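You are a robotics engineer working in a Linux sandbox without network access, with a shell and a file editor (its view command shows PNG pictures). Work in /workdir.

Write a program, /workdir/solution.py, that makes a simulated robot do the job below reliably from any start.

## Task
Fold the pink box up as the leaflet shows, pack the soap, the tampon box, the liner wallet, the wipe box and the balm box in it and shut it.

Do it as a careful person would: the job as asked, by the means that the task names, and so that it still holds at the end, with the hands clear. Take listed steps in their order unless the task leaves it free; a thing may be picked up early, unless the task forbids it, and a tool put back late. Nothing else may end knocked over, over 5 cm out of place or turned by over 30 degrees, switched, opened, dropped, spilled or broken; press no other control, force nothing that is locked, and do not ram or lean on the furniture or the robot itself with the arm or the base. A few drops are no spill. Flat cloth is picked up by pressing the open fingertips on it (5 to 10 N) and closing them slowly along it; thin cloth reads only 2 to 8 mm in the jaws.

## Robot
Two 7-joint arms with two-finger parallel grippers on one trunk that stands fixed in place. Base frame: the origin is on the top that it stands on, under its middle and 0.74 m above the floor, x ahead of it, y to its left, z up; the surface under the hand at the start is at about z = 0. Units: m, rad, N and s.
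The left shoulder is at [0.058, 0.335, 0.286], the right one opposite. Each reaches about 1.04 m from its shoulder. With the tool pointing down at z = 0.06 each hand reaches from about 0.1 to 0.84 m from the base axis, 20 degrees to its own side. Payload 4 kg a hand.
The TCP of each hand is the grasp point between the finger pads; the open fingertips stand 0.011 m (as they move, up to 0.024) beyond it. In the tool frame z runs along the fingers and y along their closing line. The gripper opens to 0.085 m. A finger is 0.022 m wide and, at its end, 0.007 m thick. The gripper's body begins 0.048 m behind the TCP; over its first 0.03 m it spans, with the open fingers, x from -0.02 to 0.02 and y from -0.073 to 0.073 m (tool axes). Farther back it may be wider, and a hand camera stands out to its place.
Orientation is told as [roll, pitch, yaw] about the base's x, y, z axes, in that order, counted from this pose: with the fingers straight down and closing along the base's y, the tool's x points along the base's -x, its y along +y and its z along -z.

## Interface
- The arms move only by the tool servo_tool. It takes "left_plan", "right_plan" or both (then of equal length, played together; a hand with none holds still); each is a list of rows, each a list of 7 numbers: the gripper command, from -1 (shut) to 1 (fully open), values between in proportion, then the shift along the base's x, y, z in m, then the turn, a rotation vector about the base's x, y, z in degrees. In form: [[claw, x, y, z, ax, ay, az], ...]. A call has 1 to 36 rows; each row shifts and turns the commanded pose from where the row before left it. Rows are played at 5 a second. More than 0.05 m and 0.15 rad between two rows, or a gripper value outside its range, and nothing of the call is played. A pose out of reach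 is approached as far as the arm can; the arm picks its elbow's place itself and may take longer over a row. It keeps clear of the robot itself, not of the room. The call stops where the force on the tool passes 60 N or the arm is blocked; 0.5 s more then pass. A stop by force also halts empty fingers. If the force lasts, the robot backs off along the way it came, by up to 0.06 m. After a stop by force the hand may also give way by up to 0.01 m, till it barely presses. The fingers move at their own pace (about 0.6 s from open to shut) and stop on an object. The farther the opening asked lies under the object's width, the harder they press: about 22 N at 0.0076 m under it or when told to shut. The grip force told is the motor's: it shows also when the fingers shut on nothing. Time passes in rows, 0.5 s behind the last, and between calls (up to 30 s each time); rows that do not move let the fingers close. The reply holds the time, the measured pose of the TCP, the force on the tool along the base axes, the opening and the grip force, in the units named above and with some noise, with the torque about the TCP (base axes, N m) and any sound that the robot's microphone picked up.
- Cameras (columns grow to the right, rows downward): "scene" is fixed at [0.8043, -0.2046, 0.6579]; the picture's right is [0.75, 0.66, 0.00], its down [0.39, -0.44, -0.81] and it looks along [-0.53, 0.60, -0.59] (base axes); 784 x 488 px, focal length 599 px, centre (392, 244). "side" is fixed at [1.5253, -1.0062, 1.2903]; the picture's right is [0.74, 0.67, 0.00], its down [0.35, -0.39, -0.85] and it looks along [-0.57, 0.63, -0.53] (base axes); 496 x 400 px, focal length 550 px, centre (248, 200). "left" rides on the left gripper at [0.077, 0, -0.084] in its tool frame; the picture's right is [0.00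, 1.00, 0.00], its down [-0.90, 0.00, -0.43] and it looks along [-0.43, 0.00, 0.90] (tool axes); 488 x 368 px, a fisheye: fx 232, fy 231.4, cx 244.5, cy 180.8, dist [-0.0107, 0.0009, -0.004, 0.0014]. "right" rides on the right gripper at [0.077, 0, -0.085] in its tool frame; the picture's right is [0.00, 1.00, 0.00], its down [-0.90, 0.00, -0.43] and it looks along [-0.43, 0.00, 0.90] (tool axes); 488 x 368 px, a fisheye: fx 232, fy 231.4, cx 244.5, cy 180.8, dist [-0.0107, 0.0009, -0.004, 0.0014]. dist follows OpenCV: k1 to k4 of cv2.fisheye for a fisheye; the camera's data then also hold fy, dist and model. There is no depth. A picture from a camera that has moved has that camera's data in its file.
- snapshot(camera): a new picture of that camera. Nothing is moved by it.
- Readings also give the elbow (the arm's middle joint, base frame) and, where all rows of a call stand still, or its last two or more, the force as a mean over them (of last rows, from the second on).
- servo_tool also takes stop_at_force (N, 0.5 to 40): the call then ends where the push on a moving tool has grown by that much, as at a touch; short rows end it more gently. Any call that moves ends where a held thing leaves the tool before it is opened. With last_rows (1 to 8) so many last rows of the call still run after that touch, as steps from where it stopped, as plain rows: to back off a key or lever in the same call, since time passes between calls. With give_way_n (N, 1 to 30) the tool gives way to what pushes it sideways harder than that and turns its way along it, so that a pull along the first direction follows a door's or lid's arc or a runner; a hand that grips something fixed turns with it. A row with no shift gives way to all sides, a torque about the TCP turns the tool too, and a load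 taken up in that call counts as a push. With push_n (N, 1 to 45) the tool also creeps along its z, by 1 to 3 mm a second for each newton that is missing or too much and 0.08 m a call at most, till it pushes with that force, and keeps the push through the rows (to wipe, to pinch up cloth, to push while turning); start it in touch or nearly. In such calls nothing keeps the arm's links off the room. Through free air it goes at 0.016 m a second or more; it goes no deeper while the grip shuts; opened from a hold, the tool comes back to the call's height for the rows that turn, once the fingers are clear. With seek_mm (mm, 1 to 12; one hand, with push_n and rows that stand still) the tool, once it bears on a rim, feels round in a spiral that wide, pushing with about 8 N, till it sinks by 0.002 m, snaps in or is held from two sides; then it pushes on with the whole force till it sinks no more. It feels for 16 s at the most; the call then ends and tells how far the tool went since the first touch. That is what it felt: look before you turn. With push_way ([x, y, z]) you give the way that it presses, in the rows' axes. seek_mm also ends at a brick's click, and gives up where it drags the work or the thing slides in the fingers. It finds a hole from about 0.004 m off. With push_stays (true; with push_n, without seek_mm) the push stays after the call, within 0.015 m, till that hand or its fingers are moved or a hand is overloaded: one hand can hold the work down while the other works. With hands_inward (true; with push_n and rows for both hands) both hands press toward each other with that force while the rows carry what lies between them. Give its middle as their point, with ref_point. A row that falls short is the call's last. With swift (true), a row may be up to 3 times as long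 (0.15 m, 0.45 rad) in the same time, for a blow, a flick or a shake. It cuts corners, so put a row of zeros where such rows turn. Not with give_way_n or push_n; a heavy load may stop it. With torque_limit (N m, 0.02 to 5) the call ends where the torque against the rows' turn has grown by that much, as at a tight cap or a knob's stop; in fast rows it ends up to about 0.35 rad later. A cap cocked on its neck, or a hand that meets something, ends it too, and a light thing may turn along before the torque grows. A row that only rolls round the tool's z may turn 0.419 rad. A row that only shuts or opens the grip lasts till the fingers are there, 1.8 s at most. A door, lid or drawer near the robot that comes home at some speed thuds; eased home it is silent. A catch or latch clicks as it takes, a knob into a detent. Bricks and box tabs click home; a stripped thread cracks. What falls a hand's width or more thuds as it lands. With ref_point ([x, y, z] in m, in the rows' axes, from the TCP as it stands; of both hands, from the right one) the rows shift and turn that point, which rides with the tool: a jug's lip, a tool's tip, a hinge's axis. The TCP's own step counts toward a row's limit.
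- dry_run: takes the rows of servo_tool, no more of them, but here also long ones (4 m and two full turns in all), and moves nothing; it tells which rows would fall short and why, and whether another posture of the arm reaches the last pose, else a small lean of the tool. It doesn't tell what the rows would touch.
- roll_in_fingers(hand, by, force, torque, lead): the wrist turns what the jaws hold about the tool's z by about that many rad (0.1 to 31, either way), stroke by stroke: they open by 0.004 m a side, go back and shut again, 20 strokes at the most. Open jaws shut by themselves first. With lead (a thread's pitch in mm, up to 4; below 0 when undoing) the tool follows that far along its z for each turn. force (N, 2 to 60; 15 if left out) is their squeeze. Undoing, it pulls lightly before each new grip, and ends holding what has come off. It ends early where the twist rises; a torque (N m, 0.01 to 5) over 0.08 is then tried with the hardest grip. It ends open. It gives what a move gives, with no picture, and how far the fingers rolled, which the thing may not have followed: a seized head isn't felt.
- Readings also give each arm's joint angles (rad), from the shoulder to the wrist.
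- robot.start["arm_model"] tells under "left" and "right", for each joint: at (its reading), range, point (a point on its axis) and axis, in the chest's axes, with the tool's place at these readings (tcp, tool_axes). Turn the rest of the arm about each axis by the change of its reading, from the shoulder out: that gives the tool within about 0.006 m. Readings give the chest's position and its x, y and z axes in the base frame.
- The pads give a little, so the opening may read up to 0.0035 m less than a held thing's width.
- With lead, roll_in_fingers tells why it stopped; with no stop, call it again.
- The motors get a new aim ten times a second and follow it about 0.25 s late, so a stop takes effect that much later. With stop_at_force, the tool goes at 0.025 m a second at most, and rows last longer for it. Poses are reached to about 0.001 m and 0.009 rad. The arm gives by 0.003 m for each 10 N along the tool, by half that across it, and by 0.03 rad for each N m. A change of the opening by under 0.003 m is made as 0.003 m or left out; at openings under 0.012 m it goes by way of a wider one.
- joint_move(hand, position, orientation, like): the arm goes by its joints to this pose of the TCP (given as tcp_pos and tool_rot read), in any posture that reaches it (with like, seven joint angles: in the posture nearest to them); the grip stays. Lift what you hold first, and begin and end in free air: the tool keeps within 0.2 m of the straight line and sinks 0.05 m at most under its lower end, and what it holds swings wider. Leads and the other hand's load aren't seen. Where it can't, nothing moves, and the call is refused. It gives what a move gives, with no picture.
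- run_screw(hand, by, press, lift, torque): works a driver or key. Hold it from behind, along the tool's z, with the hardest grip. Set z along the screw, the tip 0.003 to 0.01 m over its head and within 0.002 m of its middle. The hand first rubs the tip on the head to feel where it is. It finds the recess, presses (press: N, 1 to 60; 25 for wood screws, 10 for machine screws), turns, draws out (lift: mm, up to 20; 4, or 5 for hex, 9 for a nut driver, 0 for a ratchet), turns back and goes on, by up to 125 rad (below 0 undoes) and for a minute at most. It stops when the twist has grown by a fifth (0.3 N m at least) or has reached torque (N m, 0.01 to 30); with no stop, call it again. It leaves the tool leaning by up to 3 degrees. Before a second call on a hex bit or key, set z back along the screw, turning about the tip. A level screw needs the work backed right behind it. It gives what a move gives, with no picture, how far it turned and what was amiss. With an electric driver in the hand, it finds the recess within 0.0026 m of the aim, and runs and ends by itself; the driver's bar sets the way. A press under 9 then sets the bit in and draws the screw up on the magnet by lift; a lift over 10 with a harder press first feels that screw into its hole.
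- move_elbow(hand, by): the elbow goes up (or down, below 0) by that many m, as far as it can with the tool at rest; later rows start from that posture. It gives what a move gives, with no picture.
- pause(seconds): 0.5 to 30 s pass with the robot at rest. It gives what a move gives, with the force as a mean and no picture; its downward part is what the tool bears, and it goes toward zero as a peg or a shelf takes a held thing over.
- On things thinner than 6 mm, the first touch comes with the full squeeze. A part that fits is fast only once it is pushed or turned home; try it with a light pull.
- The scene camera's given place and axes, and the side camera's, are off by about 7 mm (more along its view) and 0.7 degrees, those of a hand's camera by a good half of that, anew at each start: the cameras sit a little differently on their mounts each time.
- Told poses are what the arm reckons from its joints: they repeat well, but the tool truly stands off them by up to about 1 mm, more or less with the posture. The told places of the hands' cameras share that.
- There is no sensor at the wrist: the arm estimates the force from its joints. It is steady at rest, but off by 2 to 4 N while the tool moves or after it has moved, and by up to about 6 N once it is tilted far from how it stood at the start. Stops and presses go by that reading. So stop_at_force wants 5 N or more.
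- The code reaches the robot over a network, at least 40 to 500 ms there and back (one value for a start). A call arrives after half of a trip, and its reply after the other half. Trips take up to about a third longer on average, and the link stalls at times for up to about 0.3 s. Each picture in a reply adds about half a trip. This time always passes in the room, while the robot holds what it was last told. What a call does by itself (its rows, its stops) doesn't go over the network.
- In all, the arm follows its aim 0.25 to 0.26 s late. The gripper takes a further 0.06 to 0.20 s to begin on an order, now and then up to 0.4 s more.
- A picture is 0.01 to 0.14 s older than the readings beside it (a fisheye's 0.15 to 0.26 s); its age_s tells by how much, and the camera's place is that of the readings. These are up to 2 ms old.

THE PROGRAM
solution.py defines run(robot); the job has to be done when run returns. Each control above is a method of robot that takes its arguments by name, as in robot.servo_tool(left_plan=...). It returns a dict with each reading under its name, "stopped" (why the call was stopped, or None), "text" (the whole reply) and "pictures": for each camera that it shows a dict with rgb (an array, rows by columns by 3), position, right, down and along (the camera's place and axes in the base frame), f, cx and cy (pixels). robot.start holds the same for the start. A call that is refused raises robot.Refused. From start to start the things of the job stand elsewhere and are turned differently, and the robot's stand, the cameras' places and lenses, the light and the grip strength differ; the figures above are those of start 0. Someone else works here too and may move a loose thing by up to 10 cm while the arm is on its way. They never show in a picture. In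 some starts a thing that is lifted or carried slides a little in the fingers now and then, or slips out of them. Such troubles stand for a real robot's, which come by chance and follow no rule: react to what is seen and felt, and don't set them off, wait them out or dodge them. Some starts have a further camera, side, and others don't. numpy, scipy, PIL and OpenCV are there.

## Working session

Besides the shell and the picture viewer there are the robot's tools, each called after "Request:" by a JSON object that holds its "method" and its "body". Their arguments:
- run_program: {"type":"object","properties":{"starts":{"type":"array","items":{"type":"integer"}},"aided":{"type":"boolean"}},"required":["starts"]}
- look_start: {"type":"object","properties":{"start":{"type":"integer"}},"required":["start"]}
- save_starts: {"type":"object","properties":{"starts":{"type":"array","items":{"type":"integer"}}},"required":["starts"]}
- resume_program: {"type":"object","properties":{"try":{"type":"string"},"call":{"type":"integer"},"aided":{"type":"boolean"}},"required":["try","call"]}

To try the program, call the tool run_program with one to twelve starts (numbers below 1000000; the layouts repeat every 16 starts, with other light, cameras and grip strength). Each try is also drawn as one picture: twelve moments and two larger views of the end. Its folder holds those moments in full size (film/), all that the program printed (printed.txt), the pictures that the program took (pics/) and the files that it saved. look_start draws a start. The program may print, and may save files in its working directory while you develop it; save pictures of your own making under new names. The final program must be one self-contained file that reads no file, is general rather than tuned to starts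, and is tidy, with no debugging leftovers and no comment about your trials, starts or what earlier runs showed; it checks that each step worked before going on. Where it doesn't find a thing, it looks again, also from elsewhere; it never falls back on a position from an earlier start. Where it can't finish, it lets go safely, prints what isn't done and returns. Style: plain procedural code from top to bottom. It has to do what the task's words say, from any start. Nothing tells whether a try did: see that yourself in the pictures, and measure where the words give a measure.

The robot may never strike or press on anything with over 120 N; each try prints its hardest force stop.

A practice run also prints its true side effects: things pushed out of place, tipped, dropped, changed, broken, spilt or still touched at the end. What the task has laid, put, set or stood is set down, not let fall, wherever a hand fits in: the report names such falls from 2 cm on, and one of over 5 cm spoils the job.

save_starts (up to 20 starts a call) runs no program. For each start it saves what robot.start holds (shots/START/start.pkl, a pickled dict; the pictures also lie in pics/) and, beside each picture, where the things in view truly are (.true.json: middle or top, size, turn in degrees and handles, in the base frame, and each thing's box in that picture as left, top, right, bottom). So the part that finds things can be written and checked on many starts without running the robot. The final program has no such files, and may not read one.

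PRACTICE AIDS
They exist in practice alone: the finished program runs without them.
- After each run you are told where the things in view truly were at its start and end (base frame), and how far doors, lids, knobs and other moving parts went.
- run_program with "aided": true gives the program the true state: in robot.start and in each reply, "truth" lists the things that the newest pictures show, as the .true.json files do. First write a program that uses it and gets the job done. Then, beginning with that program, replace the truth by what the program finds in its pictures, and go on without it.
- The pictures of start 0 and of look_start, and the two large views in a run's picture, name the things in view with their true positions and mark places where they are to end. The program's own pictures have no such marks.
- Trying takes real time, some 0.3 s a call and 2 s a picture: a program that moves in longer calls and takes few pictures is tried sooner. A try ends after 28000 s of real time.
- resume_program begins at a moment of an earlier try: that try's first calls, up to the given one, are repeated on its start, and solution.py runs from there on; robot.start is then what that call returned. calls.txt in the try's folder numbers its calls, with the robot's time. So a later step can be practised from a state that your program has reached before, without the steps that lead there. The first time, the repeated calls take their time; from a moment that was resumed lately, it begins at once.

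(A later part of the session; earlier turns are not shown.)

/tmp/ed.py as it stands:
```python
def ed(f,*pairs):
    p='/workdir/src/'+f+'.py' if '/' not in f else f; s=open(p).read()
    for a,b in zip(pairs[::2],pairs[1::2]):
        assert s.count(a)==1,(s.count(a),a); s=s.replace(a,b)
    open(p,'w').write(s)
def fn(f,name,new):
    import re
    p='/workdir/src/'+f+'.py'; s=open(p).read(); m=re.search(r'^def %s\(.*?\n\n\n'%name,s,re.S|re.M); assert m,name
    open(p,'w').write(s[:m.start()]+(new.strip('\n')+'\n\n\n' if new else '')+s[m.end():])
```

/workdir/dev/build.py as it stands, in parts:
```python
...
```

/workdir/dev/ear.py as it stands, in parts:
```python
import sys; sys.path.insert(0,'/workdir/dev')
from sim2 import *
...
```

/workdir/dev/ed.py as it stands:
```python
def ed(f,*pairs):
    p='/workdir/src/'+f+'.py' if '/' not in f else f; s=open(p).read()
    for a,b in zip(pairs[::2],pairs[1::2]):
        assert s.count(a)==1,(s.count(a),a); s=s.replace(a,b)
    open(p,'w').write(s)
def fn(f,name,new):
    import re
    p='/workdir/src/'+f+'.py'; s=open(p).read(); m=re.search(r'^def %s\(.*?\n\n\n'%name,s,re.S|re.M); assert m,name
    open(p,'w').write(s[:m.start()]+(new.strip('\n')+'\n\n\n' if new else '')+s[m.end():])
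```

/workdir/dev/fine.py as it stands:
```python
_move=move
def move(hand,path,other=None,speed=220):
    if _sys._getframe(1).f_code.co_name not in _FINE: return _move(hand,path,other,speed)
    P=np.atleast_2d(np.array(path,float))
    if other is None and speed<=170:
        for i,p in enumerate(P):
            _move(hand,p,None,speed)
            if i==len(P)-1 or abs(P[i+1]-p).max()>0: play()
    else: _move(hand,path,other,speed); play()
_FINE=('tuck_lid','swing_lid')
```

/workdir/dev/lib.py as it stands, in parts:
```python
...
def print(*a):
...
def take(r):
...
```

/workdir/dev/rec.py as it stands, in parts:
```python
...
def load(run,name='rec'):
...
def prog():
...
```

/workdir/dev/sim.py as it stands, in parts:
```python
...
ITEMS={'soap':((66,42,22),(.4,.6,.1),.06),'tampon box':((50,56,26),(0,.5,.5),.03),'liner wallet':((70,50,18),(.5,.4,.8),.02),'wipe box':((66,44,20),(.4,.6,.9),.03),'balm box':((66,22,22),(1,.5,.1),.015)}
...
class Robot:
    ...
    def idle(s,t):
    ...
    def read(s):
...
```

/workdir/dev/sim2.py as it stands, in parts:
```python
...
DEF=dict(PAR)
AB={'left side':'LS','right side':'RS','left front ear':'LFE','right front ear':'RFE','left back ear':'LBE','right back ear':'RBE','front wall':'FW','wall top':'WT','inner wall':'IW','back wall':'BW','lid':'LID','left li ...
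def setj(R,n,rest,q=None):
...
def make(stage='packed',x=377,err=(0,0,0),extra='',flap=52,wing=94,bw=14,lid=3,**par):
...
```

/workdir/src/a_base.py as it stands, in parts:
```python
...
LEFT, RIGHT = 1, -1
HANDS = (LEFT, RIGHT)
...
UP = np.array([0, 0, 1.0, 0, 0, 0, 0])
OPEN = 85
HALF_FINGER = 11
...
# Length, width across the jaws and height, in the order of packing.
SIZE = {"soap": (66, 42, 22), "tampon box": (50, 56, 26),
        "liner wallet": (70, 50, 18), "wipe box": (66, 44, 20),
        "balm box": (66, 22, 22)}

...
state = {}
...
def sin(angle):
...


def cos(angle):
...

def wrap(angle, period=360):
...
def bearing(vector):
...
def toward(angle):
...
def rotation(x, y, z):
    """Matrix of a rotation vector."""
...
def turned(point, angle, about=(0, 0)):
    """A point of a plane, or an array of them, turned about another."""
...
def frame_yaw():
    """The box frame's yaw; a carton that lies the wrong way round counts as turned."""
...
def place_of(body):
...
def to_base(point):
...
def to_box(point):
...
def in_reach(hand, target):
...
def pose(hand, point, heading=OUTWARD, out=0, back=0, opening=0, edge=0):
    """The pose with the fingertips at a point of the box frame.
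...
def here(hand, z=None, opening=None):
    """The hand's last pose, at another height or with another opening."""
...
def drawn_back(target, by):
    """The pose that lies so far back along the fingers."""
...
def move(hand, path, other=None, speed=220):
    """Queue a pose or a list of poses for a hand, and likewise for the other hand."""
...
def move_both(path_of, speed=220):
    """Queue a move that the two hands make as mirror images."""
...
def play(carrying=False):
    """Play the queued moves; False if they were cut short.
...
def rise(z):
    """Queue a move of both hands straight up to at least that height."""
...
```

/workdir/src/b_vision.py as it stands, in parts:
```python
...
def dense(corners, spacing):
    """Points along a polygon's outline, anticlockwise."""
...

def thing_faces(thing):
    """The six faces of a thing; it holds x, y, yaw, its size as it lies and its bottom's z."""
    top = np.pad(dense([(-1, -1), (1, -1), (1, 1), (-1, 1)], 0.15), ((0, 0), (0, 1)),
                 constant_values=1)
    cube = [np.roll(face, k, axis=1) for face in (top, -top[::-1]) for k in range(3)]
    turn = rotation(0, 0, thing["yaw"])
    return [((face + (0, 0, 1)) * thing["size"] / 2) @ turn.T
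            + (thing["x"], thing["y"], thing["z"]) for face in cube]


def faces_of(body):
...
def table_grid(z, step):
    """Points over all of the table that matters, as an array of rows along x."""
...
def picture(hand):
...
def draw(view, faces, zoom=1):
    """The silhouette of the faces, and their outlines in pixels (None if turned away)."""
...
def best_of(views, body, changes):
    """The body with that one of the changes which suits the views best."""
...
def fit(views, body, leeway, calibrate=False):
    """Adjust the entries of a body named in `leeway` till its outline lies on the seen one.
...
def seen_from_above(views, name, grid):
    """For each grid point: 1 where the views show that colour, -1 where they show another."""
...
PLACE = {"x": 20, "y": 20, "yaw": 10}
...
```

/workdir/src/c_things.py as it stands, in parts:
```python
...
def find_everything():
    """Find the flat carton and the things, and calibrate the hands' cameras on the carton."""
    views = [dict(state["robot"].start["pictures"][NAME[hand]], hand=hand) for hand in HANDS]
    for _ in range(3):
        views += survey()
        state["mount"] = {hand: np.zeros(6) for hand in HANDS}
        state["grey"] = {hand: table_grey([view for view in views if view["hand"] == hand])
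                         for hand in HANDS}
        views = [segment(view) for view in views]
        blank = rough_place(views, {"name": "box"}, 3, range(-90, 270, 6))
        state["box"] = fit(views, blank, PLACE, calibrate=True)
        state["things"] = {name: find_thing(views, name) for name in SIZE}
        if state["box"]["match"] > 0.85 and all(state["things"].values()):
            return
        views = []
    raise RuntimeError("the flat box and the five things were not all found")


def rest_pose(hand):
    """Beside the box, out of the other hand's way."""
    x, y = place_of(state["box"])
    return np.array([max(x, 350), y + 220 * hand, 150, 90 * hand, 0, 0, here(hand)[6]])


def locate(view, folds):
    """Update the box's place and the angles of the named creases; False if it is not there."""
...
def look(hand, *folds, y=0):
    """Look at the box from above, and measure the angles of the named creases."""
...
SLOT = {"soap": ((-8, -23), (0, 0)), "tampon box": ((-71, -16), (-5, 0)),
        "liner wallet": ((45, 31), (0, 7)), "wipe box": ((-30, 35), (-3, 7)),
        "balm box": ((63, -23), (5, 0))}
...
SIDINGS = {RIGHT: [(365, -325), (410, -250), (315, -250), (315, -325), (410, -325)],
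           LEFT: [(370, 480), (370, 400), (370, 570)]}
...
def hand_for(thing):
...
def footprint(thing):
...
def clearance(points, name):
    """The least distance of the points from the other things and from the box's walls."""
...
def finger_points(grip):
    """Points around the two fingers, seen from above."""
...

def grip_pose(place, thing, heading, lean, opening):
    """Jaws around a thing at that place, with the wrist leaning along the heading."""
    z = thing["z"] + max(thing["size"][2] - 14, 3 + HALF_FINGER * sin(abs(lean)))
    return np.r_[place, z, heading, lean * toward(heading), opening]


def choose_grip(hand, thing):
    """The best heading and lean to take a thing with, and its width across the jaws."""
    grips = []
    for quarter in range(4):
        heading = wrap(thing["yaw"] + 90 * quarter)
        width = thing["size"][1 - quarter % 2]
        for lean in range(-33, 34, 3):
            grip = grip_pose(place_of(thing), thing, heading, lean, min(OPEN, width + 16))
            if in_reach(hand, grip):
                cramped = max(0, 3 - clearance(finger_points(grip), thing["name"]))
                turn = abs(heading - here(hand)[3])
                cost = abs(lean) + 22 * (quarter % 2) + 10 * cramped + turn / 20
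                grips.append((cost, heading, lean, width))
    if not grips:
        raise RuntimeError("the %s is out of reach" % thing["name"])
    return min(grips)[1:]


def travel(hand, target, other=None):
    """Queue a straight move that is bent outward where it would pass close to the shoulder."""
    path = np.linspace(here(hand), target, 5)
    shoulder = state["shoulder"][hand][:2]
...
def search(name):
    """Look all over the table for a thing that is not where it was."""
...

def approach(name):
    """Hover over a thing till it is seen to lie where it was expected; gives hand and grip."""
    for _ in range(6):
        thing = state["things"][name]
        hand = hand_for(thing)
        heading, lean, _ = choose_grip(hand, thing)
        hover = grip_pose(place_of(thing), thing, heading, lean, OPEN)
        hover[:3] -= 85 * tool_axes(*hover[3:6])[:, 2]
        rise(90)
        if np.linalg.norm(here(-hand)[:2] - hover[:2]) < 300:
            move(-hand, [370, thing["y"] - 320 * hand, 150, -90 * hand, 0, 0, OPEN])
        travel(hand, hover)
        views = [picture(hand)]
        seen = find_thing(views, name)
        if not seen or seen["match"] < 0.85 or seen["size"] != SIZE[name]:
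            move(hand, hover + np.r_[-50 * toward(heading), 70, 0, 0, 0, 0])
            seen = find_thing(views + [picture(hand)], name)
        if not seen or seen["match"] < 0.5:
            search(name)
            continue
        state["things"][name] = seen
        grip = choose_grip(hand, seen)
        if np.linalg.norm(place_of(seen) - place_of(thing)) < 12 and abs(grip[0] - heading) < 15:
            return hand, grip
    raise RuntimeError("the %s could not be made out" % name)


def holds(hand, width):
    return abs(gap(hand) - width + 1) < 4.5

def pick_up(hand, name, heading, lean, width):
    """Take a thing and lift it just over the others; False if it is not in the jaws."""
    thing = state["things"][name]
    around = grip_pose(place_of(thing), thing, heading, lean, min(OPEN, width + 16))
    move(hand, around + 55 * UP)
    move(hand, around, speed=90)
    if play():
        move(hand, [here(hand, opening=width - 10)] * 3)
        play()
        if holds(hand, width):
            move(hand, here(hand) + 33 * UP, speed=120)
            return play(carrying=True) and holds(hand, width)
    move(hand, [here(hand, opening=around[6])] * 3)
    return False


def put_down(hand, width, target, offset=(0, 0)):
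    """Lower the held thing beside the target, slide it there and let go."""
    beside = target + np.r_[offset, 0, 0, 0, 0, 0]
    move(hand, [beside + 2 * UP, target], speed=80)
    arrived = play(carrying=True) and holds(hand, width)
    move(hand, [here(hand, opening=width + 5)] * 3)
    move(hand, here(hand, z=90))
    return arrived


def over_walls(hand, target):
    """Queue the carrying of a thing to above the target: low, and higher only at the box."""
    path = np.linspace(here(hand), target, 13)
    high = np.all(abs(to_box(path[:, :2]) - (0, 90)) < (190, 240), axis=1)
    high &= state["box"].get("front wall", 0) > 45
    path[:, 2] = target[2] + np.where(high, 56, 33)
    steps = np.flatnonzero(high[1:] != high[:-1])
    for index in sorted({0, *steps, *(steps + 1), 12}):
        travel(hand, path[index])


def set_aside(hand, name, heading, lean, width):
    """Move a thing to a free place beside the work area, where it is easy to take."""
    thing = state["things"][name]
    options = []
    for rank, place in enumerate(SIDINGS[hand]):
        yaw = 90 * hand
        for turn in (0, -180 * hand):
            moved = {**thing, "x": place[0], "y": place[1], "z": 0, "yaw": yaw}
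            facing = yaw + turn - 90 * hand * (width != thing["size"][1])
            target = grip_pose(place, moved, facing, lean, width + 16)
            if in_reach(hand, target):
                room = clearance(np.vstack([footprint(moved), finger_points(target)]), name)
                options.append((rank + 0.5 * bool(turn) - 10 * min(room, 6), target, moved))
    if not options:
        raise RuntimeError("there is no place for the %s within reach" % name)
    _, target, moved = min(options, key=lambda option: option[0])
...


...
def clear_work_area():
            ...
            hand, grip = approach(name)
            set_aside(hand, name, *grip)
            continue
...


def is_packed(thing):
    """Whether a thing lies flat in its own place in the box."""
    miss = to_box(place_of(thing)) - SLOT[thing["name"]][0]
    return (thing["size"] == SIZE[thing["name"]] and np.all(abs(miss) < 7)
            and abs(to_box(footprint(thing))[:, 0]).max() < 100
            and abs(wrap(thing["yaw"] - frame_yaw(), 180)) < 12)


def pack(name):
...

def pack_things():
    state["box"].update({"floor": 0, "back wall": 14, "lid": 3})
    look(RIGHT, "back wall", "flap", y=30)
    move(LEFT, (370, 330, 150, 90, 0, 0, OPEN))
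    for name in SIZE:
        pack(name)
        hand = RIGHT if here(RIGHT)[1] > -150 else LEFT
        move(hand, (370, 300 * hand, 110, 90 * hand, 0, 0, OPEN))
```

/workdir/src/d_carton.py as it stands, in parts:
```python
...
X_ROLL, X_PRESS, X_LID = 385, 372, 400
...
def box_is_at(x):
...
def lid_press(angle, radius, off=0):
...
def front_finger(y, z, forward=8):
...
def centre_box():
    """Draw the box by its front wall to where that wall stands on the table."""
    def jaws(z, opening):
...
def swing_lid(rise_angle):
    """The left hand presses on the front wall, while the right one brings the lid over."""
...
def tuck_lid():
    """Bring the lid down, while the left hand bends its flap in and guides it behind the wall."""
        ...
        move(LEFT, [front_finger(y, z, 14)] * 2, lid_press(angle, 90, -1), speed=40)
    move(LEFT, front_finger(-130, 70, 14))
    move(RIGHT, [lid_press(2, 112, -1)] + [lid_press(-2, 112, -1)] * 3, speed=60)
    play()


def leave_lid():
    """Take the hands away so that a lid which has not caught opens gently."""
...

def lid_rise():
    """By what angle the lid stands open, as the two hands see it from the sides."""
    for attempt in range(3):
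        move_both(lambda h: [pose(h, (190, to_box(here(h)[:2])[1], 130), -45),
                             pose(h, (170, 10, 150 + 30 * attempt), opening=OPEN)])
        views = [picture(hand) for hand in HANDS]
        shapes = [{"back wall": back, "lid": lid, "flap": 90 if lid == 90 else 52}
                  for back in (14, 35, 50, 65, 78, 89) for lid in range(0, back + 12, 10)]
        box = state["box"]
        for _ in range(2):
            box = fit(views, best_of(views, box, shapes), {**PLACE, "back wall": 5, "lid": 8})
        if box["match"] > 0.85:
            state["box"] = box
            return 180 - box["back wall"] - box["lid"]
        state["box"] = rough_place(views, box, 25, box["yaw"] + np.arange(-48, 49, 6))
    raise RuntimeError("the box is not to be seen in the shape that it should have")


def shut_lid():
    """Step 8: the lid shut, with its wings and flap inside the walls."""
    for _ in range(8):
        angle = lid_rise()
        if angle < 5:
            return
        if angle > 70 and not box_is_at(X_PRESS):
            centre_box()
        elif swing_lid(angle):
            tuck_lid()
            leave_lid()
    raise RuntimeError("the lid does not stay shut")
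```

```bash
cd /workdir
cat > /tmp/e5.py <<'E'
import sys; sys.path.insert(0,'/workdir/dev')
from ed import *
fn('b_vision','thing_faces','''
def thing_axes(thing):
    return rotation(0, 0, thing["yaw"]) @ rotation(thing["roll"], thing["pitch"], 0)


def thing_faces(thing):
    """The six faces of a thing; its size is told as it lies, and z is its middle's height."""
    top = np.pad(dense([(-1, -1), (1, -1), (1, 1), (-1, 1)], 0.15), ((0, 0), (0, 1)),
                 constant_values=1)
    cube = [np.roll(face, k, axis=1) for face in (top, -top[::-1]) for k in range(3)]
    half_edges = (thing_axes(thing) * thing["size"] / 2).T
    return [face @ half_edges + (thing["x"], thing["y"], thing["z"]) for face in cube]


def level_thing(name, place, yaw, ground=0, size=None):
    size = size or SIZE[name]
    return {"name": name, "x": place[0], "y": place[1], "z": ground + size[2] / 2,
            "yaw": yaw, "pitch": 0, "roll": 0, "size": size}
''')
p='/workdir/src/b_vision.py'; s=open(p).read()
if not s.endswith('\n\n\n'): open(p,'w').write(s.rstrip('\n')+'\n\n\n')
fn('b_vision','find_thing','''
def find_thing(views, name, may_lean=False):
    """Where and how a thing lies, or None if the views do not show it."""
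    grid = table_grid(15, 4)
    patches, count = ndimage.label(seen_from_above(views, name, grid) > 0)
    areas = 16 * np.bincount(patches.ravel(), minlength=count + 2)[1:]
    areas[areas > 14000] = 0
    if areas.max() < 350:
        return None
    place = grid[patches == np.argmax(areas) + 1].mean(axis=0)[:2]
    ground = 3 * np.all(abs(to_box(place)) < (111, 80))
    a, b, c = SIZE[name]
    found = []
    for size in dict.fromkeys([(a, b, c), (a, c, b), (b, c, a)]):
        thing = best_of(views, level_thing(name, place, 0, ground, size),
                        [{"yaw": yaw} for yaw in range(0, 180, 10)])
        found += [fit(views, {**thing, "yaw": thing["yaw"] + turn}, PLACE) for turn in (0, 90)]
        if max(guess["match"] for guess in found) > 0.88:
            break
    best = max(found, key=lambda guess: guess["match"] + 0.08 * (guess["size"] == SIZE[name]))
    if not may_lean or best["match"] > 0.9:
        return best
    tilts = ((0, 0), (35, 0), (-35, 0), (0, 35), (0, -35))
    leaning = max((fit(views, {**flat, "z": 28, "pitch": pitch, "roll": roll},
                       {**PLACE, "z": 10, "pitch": 15, "roll": 15})
                   for flat in found[:2] for pitch, roll in tilts),
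                  key=lambda guess: guess["match"])
    return leaning if leaning["match"] > best["match"] + 0.06 else best
''')
ed('c_things','y + 220 * hand','y + 260 * hand')
fn('c_things','grip_pose','''
def lies_flat(thing):
    return thing["size"] == SIZE[thing["name"]] and np.hypot(thing["pitch"], thing["roll"]) < 7


def grip_pose(thing, heading, lean, opening):
    """Jaws around a thing, with the wrist leaning along the heading."""
    height = thing["size"][2]
    z = thing["z"] - height / 2 + max(height - 14, 3 + HALF_FINGER * sin(abs(lean)))
    return np.r_[place_of(thing), z, heading, lean * toward(heading), min(OPEN, opening)]
''')
fn('c_things','choose_grip','''
def choose_grip(hand, thing):
    """The best heading and lean to take a thing with, and its width across the jaws.

    The jaws never close on its two broad faces, or it could not be laid flat.
    """
    grips = []
    for quarter in range(4):
        heading, across = wrap(thing["yaw"] + 90 * quarter), 1 - quarter % 2
        width = thing["size"][across]
        awkward = (22 * (width != SIZE[thing["name"]][1]) + 150 * abs(thing_axes(thing)[2, across])
                   + abs(heading - here(hand)[3]) / 20)
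        for lean in range(-33, 34, 3):
            grip = grip_pose(thing, heading, lean, width + 16)
            if width in SIZE[thing["name"]][:2] and in_reach(hand, grip):
                cramped = max(0, 3 - clearance(finger_points(grip), thing["name"]))
                grips.append((awkward + abs(lean) + 10 * cramped, heading, lean, width))
    if not grips:
        raise RuntimeError("the %s is out of reach" % thing["name"])
    return min(grips)[1:]
''')
fn('c_things','approach','''
def approach(name):
    """Hover over a thing till it is seen to lie where it was expected; gives hand and grip."""
    for _ in range(6):
        thing = state["things"][name]
        hand = hand_for(thing)
        heading, lean, _ = choose_grip(hand, thing)
        hover = drawn_back(grip_pose(thing, heading, lean, OPEN), 85)
        rise(90)
        if np.linalg.norm(here(-hand)[:2] - hover[:2]) < 300:
            move(-hand, [370, thing["y"] - 320 * hand, 150, -90 * hand, 0, 0, OPEN])
        travel(hand, hover)
        views = [picture(hand)]
        seen = find_thing(views, name)
        if not seen or seen["match"] < 0.9 or not lies_flat(seen):
            for aside in (-55, 55):
                move(hand, hover + np.r_[turned((-80, aside), heading), 50, 0, 0, 0, 0])
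                views.append(picture(hand))
            seen = find_thing(views, name, may_lean=True)
        if not seen or seen["match"] < 0.5:
            search(name)
            continue
        state["things"][name] = seen
        grip = choose_grip(hand, seen)
        if np.linalg.norm(place_of(seen) - place_of(thing)) < 12 and abs(grip[0] - heading) < 20:
            return hand, grip
    raise RuntimeError("the %s could not be made out" % name)
''')
fn('c_things','pick_up','''
def pick_up(hand, name, heading, lean, width):
    """Take a thing and lift it just over the others; False if it is not in the jaws."""
    around = grip_pose(state["things"][name], heading, lean, width + 16)
    around[6] += 2 * np.clip(clearance(finger_points(around), name) + 5, -4, 0)
    move(hand, around + 55 * UP)
    move(hand, around, speed=90)
    if play():
        move(hand, [here(hand, opening=width - 10)] * 3)
        play()
        if holds(hand, width):
            move(hand, here(hand) + 33 * UP, speed=120)
            return play(carrying=True) and holds(hand, width)
    move(hand, [here(hand, opening=around[6])] * 3)
    play()
    return False
''')
fn('c_things','put_down','''
def put_down(hand, width, target, beside):
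    """Lower the held thing beside the target, slide it there and let go."""
    move(hand, [beside + 2 * UP, target], speed=80)
    arrived = play(carrying=True) and holds(hand, width)
    move(hand, [here(hand, opening=width + 5)] * 3)
    move(hand, here(hand, z=90))
    return arrived
''')
ed('c_things','''    high = np.all(abs(to_box(path[:, :2]) - (0, 90)) < (190, 240), axis=1)''','''    high = np.all(abs(to_box(path[:, :2]) - (0, 90)) < (205, 255), axis=1)''',
'np.where(high, 56, 33)','np.where(high, 68, 33)','np.linspace(here(hand), target, 13)','np.linspace(here(hand), target, 21)','*(steps + 1), 12}','*(steps + 1), 20}')
fn('c_things','set_aside','''
def carry(hand, name, grip, target, offset=(0, 0)):
    """Take a thing and set it down at a pose; if that fails, find out where it is."""
    width = grip[2]
    home = grip_pose(state["things"][name], *grip[:2], target[6])
    beside = target + np.r_[offset, 0, 0, 0, 0, 0]
    if pick_up(hand, name, *grip):
        over_walls(hand, beside)
        if play(carrying=True) and holds(hand, width):
            if put_down(hand, width, target, beside):
                return True
        elif holds(hand, width):
            over_walls(hand, home)
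            put_down(hand, width, home, home)
    elif holds(hand, width):
        put_down(hand, width, home, home)
    move(hand, [here(hand, z=90), here(hand, z=170, opening=OPEN)])
    seen = find_thing([picture(hand)], name)
    if seen and seen["match"] > 0.6:
        state["things"][name] = seen
    else:
        search(name)
    return False


def set_aside(hand, name, grip):
    """Lay a thing flat on a free place beside the work area, where it is easy to take."""
    thing, (heading, lean, width) = state["things"][name], grip
    up = thing_axes(thing)[:, 2]
    a, b, c = SIZE[name]
    tilt = bearing((up[2], up[:2] @ toward(heading))) + 90 * (thing["size"][2] != c)
    righted = lean - np.clip(lean - tilt, -50, max(lean, 20))
    z = (((a + b - width) * abs(sin(tilt - righted)) + c * abs(cos(tilt - righted))) / 2
         + (grip_pose(thing, *grip)[2] - thing["z"]) * cos(righted))
    options = []
    for rank, place in enumerate(SIDINGS[hand]):
        moved = level_thing(name, place, 90 * hand)
        for turn in (0, -180 * hand):
            facing = 90 * hand * (width == b) + turn
            target = grip_pose(moved, facing, lean - righted, width + 16)
            if in_reach(hand, target):
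                room = clearance(np.vstack([footprint(moved), finger_points(target)]), name)
                options.append((rank + 0.5 * bool(turn) - 10 * min(room, 6), target, moved))
    if not options:
        raise RuntimeError("there is no place for the %s within reach" % name)
    _, target, moved = min(options, key=lambda option: option[0])
    target[2], target[6] = z, width - 10
    done = carry(hand, name, grip, target)
    if done:
        state["things"][name] = moved
    return done
''')
fn('c_things','recover','')
ed('c_things','set_aside(hand, name, *grip)','set_aside(hand, name, grip)')
fn('c_things','is_packed','''
def is_packed(thing):
    """Whether a thing lies flat on the box's floor, in its own place."""
    miss = to_box(place_of(thing)) - SLOT[thing["name"]][0]
    return (lies_flat(thing) and thing["z"] < 24 and np.all(abs(miss) < 7)
            and abs(to_box(footprint(thing))[:, 0]).max() < 100
            and abs(wrap(thing["yaw"] - frame_yaw(), 180)) < 12)
''')
fn('c_things','pack','''
def pack(hand, name, grip):
    """Put a thing in its place in the box, and see how it lies there."""
    (slot, offset), (_, lean, width) = SLOT[name], grip
    packed = level_thing(name, to_base(slot), frame_yaw(), ground=3)
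    target = grip_pose(packed, frame_yaw() - 90 + 90 * hand, lean, width - 10)
    if not carry(hand, name, grip, target, turned(offset, frame_yaw())):
        return False
    move(hand, pose(hand, (hand * slot[0] - 45, 0, 130), opening=OPEN))
    view = picture(hand)
    seen = locate(view, ()) and find_thing([view], name)
    state["things"][name] = seen or packed
    return bool(seen)
''')
p='/workdir/src/c_things.py'; s=open(p).read(); open(p,'w').write(s.rstrip('\n')+'\n\n\n')
fn('c_things','pack_things','''
def pack_things():
    """Pack the things in their order. After a mishap, those in the box are checked again."""
    state["box"].update({"floor": 0, "back wall": 14, "lid": 3})
    look(LEFT, "back wall", "flap", y=30)
    centre_box()
    look(LEFT, y=30)
    waiting = list(SIZE)
    for _ in range(30):
        rise(90)
        move_both(rest_pose)
        if not waiting:
            return
        name = waiting[0]
        hand, grip = approach(name)
        thing = state["things"][name]
        if not is_packed(thing):
            handy = lies_flat(thing) and grip[2] == SIZE[name][1] and abs(grip[1]) < 16
            if not (pack if handy else set_aside)(hand, name, grip):
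                look(hand, y=30)
                waiting = list(SIZE)
                continue
        if is_packed(state["things"][name]):
            waiting.remove(name)
    raise RuntimeError("the things could not all be put in their places")
''')
E
python3 /tmp/e5.py; cat > /tmp/tl.py <<'E'
import sys,time; sys.path.insert(0,'/workdir/dev')
from rec import *
g=prog(); V=load('033_start10','views'); I=[i for i,v in enumerate(V) if v['n']>164]
for k in range(0,len(I)-4,3):
    ws=[view(g,V[i]) for i in I[k:k+4]]; t0=time.time(); t=g['find_thing'](ws,'soap',True)
    print({k:(round(float(v),2) if k not in('name','size') else v) for k,v in t.items()},round(time.time()-t0,1))
print(V[-1]['T']['soap']['centre'],V[-1]['T']['soap']['yaw'],V[-1]['T']['soap']['tilt'])
E
python3 /tmp/tl.py
```

```text
{'name': 'soap', 'x': 418.72, 'y': -18.05, 'z': 31.4, 'yaw': 100.44, 'pitch': -45.98, 'roll': 2.4, 'size': (66, 42, 22), 'match': 0.98} 1.9
{'name': 'soap', 'x': 418.6, 'y': -17.89, 'z': 31.2, 'yaw': 100.47, 'pitch': -45.33, 'roll': 2.64, 'size': (66, 42, 22), 'match': 0.97} 1.7
{'name': 'soap', 'x': 418.66, 'y': -17.9, 'z': 32.27, 'yaw': 100.43, 'pitch': -45.8, 'roll': 1.18, 'size': (66, 42, 22), 'match': 0.98} 1.6
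[0.419, -0.017, 0.031] -79.0 46
```

```bash
cd /workdir && cat > /tmp/e6.py <<'E'
import sys; sys.path.insert(0,'/workdir/dev')
from ed import *
ed('c_things','''    return bool(seen)
''','''    return bool(seen) and seen["match"] > 0.78
''')
fn('d_carton','lid_rise','''
def lid_rise():
    """By what angle the lid stands open, as the two hands see it from the sides."""
    shapes = [{"back wall": back, "lid": lid, "flap": 90 if back + lid > 165 else 52}
              for back in (14, 35, 50, 65, 78, 89) for lid in range(0, back + 12, 10)]
    for attempt in range(3):
        move_both(lambda h: [pose(h, (200, to_box(here(h)[:2])[1], 130), -45, 10),
                             pose(h, (205, 20, 115 + 30 * attempt), out=25, opening=OPEN)])
        views = [picture(hand) for hand in HANDS]
        for _ in range(3):
            box = best_of(views, state["box"], shapes)
            box = best_of(views, box, [{"x": box["x"] + by} for by in range(-45, 91, 15)])
            state["box"] = fit(views, box, {**PLACE, "back wall": 5, "lid": 8})
        if state["box"]["match"] > 0.85:
            return 180 - state["box"]["back wall"] - state["box"]["lid"]
    raise RuntimeError("the box is not to be seen in the shape that it should have")
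''')
p='/workdir/src/d_carton.py'; s=open(p).read(); open(p,'w').write(s.rstrip('\n')+'\n\n\n')
fn('d_carton','shut_lid','''
def shut_lid():
    """Step 8: the lid shut, with its wings and flap inside the walls."""
    for _ in range(9):
        angle = lid_rise()
        if angle < 4:
            return
        if angle < 14:
            move(RIGHT, [lid_press(20, 90, 40), lid_press(angle + 2, 90)])
            press_lid()
            move(RIGHT, here(RIGHT, z=130), speed=120)
        elif angle > 70 and not box_is_at(X_PRESS):
            centre_box()
        elif swing_lid(angle):
            tuck_lid()
            press_lid()
            leave_lid()
    raise RuntimeError("the lid does not stay shut")
''')
ed('d_carton','''    move(LEFT, front_finger(-130, 70, 14))
    move(RIGHT, [lid_press(2''','''    move(LEFT, front_finger(-130, 70, 14))


def press_lid():
    move(RIGHT, [lid_press(2''')
E
python3 /tmp/e6.py; cat > /tmp/lr3.py <<'E'
import sys,time; sys.path.insert(0,'/workdir/dev')
from rec import *
g=prog(); g['move_both']=lambda *a,**k:0
for run in ('033_start5','033_start13'):
    V=load(run,'views'); I=[i for i,v in enumerate(V) if v['who']=='lid_rise' and v['view']['hand']==1]
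    for i in I[:5]:
        W={v['view']['hand']:view(g,v) for v in V[i:i+2]}; g['picture']=lambda h:W[h]; T=V[i]['T']; t0=time.time()
        try: a=g['lid_rise']()
        except RuntimeError: a=-99
        b=g['state']['box']; print(run,i,'true x%.0f BW%.0f LID%.0f'%(1e3*T['pink box']['centre'][0],T['pink box back wall']['now'],T['pink box lid']['now']),'est rise %.0f x%.0f BW%.0f LID%.0f m%.2f %.1fs'%(a,b['x'],b['back wall'],b['lid'],b['match'],time.time()-t0))
E
python3 /tmp/lr3.py; grep -h 'approach .*m0\|  pack .*m0' runs/03[23]_*/log.txt | grep -v z31 | awk '{for(i=1;i<=NF;i++) if($i ~ /^m0/) print $1,$i}' | sort | uniq -c | awk '{printf "%s:%s x%s  ",substr($2,1,1),$3,$1}'
```

```text
033_start5 35 true x399 BW15 LID2 est rise 162 x399 BW14 LID4 m0.93 0.5s
033_start5 37 true x371 BW15 LID2 est rise 163 x370 BW15 LID3 m0.94 0.5s
033_start5 42 true x373 BW90 LID92 est rise 73 x372 BW85 LID22 m0.96 0.4s
033_start5 47 true x373 BW89 LID93 est rise 72 x373 BW84 LID24 m0.96 0.4s
033_start5 52 true x373 BW89 LID94 est rise 72 x373 BW84 LID24 m0.97 0.4s
033_start13 33 true x398 BW16 LID2 est rise 162 x398 BW17 LID0 m0.93 0.4s
033_start13 35 true x372 BW16 LID2 est rise 162 x371 BW16 LID2 m0.95 0.4s
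033_start13 40 true x360 BW52 LID52 est rise 91 x361 BW59 LID30 m0.90 0.4s
033_start13 42 true x372 BW52 LID52 est rise 76 x372 BW54 LID50 m0.95 0.4s
033_start13 47 true x461 BW49 LID52 est rise -99 x428 BW93 LID68 m0.81 1.3s
a:m0.85 x1  a:m0.87 x1  a:m0.89 x3  a:m0.90 x1  a:m0.91 x1  a:m0.92 x1  a:m0.93 x5  a:m0.94 x6  a:m0.95 x14  a:m0.96 x23  a:m0.97 x35  a:m0.98 x19  a:m0.99 x2  p:m0.80 x1  p:m0.84 x1  p:m0.89 x1  p:m0.91 x2  p:m0.92 x2  p:m0.93 x5  p:m0.94 x3  p:m0.95 x2  p:m0.96 x2  p:m0.97 x6  p:m0.98 x2  
```

```bash
cd /workdir && cat > /tmp/e7.py <<'E'
import sys; sys.path.insert(0,'/workdir/dev')
from ed import *
fn('d_carton','lid_rise','''
def things_show(views):
    """Whether any of the packed things is to be seen in the box."""
    shut = faces_of({**state["box"], "back wall": 90, "lid": 90, "flap": 90})
    return sum(np.count_nonzero(view["masks"][name] * draw(view, shut)[0])
               for view in views for name in SIZE) > 400


def lid_rise():
    """By what angle the lid stands open, as the two hands see it from the sides."""
    lid_up = (14, 2, 52), (35, 2, 52), (50, 15, 52), (52, 52, 52), (65, 65, 52), (76, 76, 52)
    lid_down = (82, 82, 60), (86, 86, 85), (89, 91, 90)
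    for attempt in range(3):
        move_both(lambda h: [pose(h, (200, to_box(here(h)[:2])[1], 130), -45, 10),
                             pose(h, (205, 20, 115 + 30 * attempt), out=25, opening=OPEN)])
        views = [picture(hand) for hand in HANDS]
        for _ in range(3):
            guesses = [{"x": state["box"]["x"] + by, "back wall": back, "lid": lid, "flap": flap}
                       for back, lid, flap in (lid_up if things_show(views) else lid_down)
                       for by in range(-45, 91, 15)]
            state["box"] = fit(views, best_of(views, state["box"], guesses),
                               {**PLACE, "back wall": 5, "lid": 5})
        if state["box"]["match"] > 0.85:
            return 180 - state["box"]["back wall"] - state["box"]["lid"]
    raise RuntimeError("the box is not to be seen in the shape that it should have")
''')
E
python3 /tmp/e7.py; python3 /tmp/lr3.py; cat dev/tk.py
```

```text
033_start5 35 true x399 BW15 LID2 est rise 162 x399 BW14 LID4 m0.93 0.6s
033_start5 37 true x371 BW15 LID2 est rise 163 x370 BW15 LID3 m0.94 0.6s
033_start5 42 true x373 BW90 LID92 est rise 0 x372 BW86 LID93 m0.96 0.4s
033_start5 47 true x373 BW89 LID93 est rise 1 x373 BW85 LID94 m0.96 0.4s
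033_start5 52 true x373 BW89 LID94 est rise 0 x373 BW85 LID94 m0.97 0.4s
033_start13 33 true x398 BW16 LID2 est rise 163 x398 BW17 LID0 m0.93 0.6s
033_start13 35 true x372 BW16 LID2 est rise 162 x371 BW16 LID1 m0.95 0.6s
033_start13 40 true x360 BW52 LID52 est rise 73 x361 BW55 LID52 m0.94 0.6s
033_start13 42 true x372 BW52 LID52 est rise 74 x372 BW54 LID52 m0.94 0.6s
033_start13 47 true x461 BW49 LID52 est rise 82 x462 BW46 LID52 m0.90 0.6s
# tk.py variant.py N 'P1' 'P2' ..  |  tk.py variant.py -K dt 'P'
import sys,time,pickle,os,copy; sys.path.insert(0,'/workdir/dev')
from sim2 import *
from multiprocessing import Pool
SW=os.environ.get('SW')
def rnd(k):
    r=np.random.default_rng(k); u=r.uniform; mt=u(.22,.7)
    return dict(mufin=u(.3,1.1),mutab=mt,mucard=mt*u(.7,1),My=u(.95,1.6),err=(u(-3,3),u(-3.5,3.5),u(-.7,.7)),flap=u(44,54),wing=u(90,100),edge=.46),r.uniform(-2,2,(2,3))
def one(a):
    k,v,extra,Ps=a; p,off=rnd(k); H=int(os.environ.get('HALF',0)); g,R=make(x=376,extra=extra,**p,**(dict(bw=51,lid=51) if H else {})); S=g['state']
    for h,o in zip((1,-1),off): S['aim'][h]=(S['aim'][h][0]+o,S['aim'][h][1])
    g['move_both'](lambda h: [g['pose'](h, (170, 10, 150), opening=85)]); g['play']()
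    R.peak*=0
    if v and SW: trace(g,R,v,at=(.33,0,.1),span=.34)
    g['swing_lid'](78 if H else 163); out=[]
    if v and SW: film(R); return
    if abs(g['ang']('back wall')-90)>8 or abs(R.d.body('floor').xpos[0]-.376)>.008: return None
    if v: print({k:np.round(v,2).tolist() for k,v in p.items()},off.round().tolist()); trace(g,R,v,at=(.41,0,.07),span=.16)
    for P in Ps:
        rd,wr=os.pipe()
        if not os.fork():
            g['P'].update(eval('dict(%s)'%P)); g['tuck_lid'](); g['leave_lid'](); g['play']()
            if v: film(R); sys.stdout.flush()
            os.write(wr,pickle.dumps((180-g['ang']('lid')-g['ang']('back wall')<4 and g['ang']('lid flap')>75,R.peak.round()))); os._exit(0)
        os.close(wr); out.append(pickle.loads(os.read(rd,9999))); os.close(rd); os.wait()
    return out
if __name__=='__main__':
    extra=open(sys.argv[1]).read(); N=int(sys.argv[2])
    if sys.argv[2][0]=='-': print(one((-N,float(sys.argv[3]),extra,sys.argv[4:] or ['']))); sys.exit()
    Ps=sys.argv[3:] or ['']
    with Pool(2) as pl: o=pl.map(one,[(k,0,extra,Ps) for k in range(N)],1)
    print('swing failed',[k for k,x in enumerate(o) if not x])
    for i,P in enumerate(Ps):
        pk=np.array([x[i][1] for x in o if x]); F=[(k,round(rnd(k)[0]['mufin'],1),round(rnd(k)[0]['mutab'],1)) for k,x in enumerate(o) if x and not x[i][0]]
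        print(P,'| fails',len(F),str(F[:7]).replace(' ',''),'peak',pk.mean(0).round()[:3],pk.max(0).round()[:3],flush=True)
```

```bash
cd /workdir && sed -i "s/g\['tuck_lid'\](); /g['tuck_lid'](); g['press_lid'](); /" dev/tk.py && cat > /tmp/e8.py <<'E'
import sys; sys.path.insert(0,'/workdir/dev')
from ed import *
ed('d_carton','pose(h, (200, to_box(here(h)[:2])[1], 130), -45, 10)','pose(h, (200, min(110, to_box(here(h)[:2])[1]), 130), -45)','angle > 70 and','angle > 64 and')
E
python3 /tmp/e8.py; cat > dev/pk.py <<'E'
import sys; sys.path.insert(0,'/workdir/dev')
from sim2 import *
from multiprocessing import Pool
CASES=[('soap',(408,-250,21),(90,0,90)),('liner wallet',(330,-250,25),(90,0,40)),('wipe box',(370,500,33),(0,90,20)),('soap',(420,85,32),(0,-44,90)),('tampon box',(380,-260,25),(0,90,70)),('soap',(420,0,32),(0,-44,10)),('balm box',(370,400,33),(0,90,0)),('soap',(250,0,40),(0,0,30))]
def one(k):
    g,R=make('tray',x=400); S=g['state']; out=[]
    for n,a in(('back wall',14),('lid',3),('lid flap',52),('left lid wing',94),('right lid wing',94)): setj(R,n,a)
    def put(n,p,e):
        a=R.m.jnt_qposadr[R.m.body(n).jntadr[0]]; R.d.qpos[a:a+3]=np.array(p)/1e3; R.d.qpos[a+3:a+7]=np.roll(Rot.from_euler('xyz',e,degrees=True).as_quat(),1)
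    sl=[(365,-325),(410,-250),(315,-250)]
    for n,p in zip(ITEMS,[sl[1],sl[0],sl[2],(440,580),(340,560)] if CASES[k][0]=='soap' else sl+[(440,580),(340,560)]): put(n,(*p,ITEMS[n][0][2]/2),(0,0,90))
    put(*CASES[k]); R.idle(1)
    def ft(v,n,may_lean=False):
        b=R.d.body(n); M=b.xmat.reshape(3,3); up=int(np.argmax(abs(M[2])*[1,1,1.3])); i,j=[q for q in range(3) if q!=up]; z=M[:,up]*np.sign(M[2,up]); x=M[:,i]; A=np.c_[x,np.cross(z,x),z]
        ax=np.cross([0,0,1],z); rv=ax/(np.linalg.norm(ax)+1e-9)*np.degrees(np.arccos(min(1,z[2]))); yaw=g['bearing']((g['rotation'](*-rv)@A)[:,0]); r=g['turned'](rv[:2],-yaw); s=ITEMS[n][0]
        return dict(name=n,x=b.xpos[0]*1e3,y=b.xpos[1]*1e3,z=b.xpos[2]*1e3,yaw=yaw,roll=r[0],pitch=r[1],size=(s[i],s[j],s[up]),match=.97)
    g['find_thing']=ft; S['things']={n:ft(0,n) for n in ITEMS}; c=g['carry']
    def d(t): return '(%.0f %.0f %.0f h%d t%.0f)'%(t['x'],t['y'],t['z'],t['size'][2],np.hypot(t['pitch'],t['roll']))
    def carry(h,n,grip,target,*a):
        s=n[:4]+d(ft(0,n)); R.peak*=0; ok=c(h,n,grip,target,*a); z=ft(0,n)['z']; g['play']()
        if n==CASES[k][0] or not ok: out.append(s+' g(%.0f %d %d)'%grip+' l%.0f %s z%.0f'%(np.hypot(*target[4:6]),ok,z))
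        return ok
    g['carry']=carry
    try: g['pack_things']()
    except RuntimeError as e: out.append(str(e))
    g['play'](); return '%d %s %s'%(k,' | '.join(out),all(g['is_packed'](ft(0,n)) for n in ITEMS))
if __name__=='__main__':
    for s in Pool(2).map(one,range(len(CASES)),1): print(s[:400])
E
time python3 dev/pk.py
```

```text
0 there is no place for the soap within reach False
1 line(308 -224 9 h18 t0) g(41 0 50) l0 True z16 True
2 wipe(370 500 33 h66 t0) g(20 0 44) l50 True z31 | wipe(370 477 10 h20 t0) g(90 0 44) l0 True z16 True
3 soap(395 84 34 h22 t46) g(-90 0 42) l46 True z13 | soap(410 -246 11 h22 t0) g(-90 0 42) l0 True z17 True
4 tamp(393 -223 13 h26 t0) g(-109 0 56) l0 True z20 True
5 soap(396 2 14 h22 t0) g(0 0 42) l0 True z17 True
6 balm(367 354 11 h22 t0) g(86 0 22) l0 True z15 True
7 soap(229 -1 14 h22 t0) g(30 0 42) l0 True z17 True
real	1m23.570s
user	2m18.547s
sys	0m0.392s
```

```bash
cd /workdir && cat > /tmp/e8.py <<'E'
import sys; sys.path.insert(0,'/workdir/dev')
from ed import *
ed('c_things','''        moved = level_thing(name, place, 90 * hand)
        for turn in (0, -180 * hand):
            facing = 90 * hand * (width == b) + turn
            target = grip_pose(moved, facing, lean - righted, width + 16)
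            if in_reach(hand, target):
                room = clearance(np.vstack([footprint(moved), finger_points(target)]), name)
                options.append((rank + 0.5 * bool(turn) - 10 * min(room, 6), target, moved))
''','''        for quarters in range(3):
            facing = 90 * hand * (1 - quarters)
            moved = level_thing(name, place, facing + 90 * (width == a))
            target = grip_pose(moved, facing, lean - righted, width + 16)
            if in_reach(hand, target):
                room = clearance(np.vstack([footprint(moved), finger_points(target)]), name)
                cost = rank + quarters / 4 + 20 * abs(cos(moved["yaw"])) - 10 * min(room, 6)
                options.append((cost, target, moved))
''')
ed('/workdir/dev/pk.py',"('liner wallet',(330,-250,25),(90,0,40))","('liner wallet',(300,-230,25),(90,0,40))","(380,-260,25)","(410,-230,25)","; c=g['carry']","; c=g['carry']; out.append('h%d'%ft(0,CASES[k][0])['size'][2])","('soap',(420,0,32),(0,-44,10))","('soap',(446,0,34),(0,-46,10))")
E
python3 /tmp/e8.py; time python3 dev/pk.py
```

```text
0 h42 | soap(408 -250 21 h42 t0) g(0 0 66) l50 True z25 | soap(410 -240 11 h22 t0) g(0 0 42) l0 True z17 True
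1 h50 | line(300 -230 25 h50 t0) g(-50 0 70) l50 True z27 | line(365 -317 9 h18 t0) g(0 0 50) l0 True z16 True
2 h66 | wipe(370 500 33 h66 t0) g(20 0 44) l50 True z31 | wipe(370 477 10 h20 t0) g(90 0 44) l0 True z16 True
3 h22 | soap(395 84 34 h22 t46) g(-90 0 42) l46 True z13 | soap(410 -246 11 h22 t0) g(-90 0 42) l0 True z17 True
4 h50 | tamp(425 -193 13 h26 t0) g(-113 0 56) l0 True z20 True
5 h22 | soap(352 32 14 h22 t0) g(-42 0 42) l0 True z17 True
6 h66 | balm(367 354 11 h22 t0) g(86 0 22) l0 True z15 True
7 h22 | soap(229 -1 14 h22 t0) g(30 0 42) l0 True z17 True
real	0m59.848s
user	1m53.046s
sys	0m0.221s
```

```bash
cd /workdir && cat > /tmp/e8.py <<'E'
import sys; sys.path.insert(0,'/workdir/dev')
from ed import *
ed('c_things','''    path[:, 2] = target[2] + np.where(high, 68, 33)
''','''    tallest = max(thing["size"][2] for thing in state["things"].values())
    path[:, 2] = target[2] + np.where(high, 68, tallest + 7)
''')
E
python3 /tmp/e8.py; sed -i "s/^_FINE=.*/_FINE=('tuck_lid',)/" dev/fine.py; python3 -m pyflakes --version 2>/dev/null; dev/build.py dbg dev/fine.py
```

```text
(no output)
```

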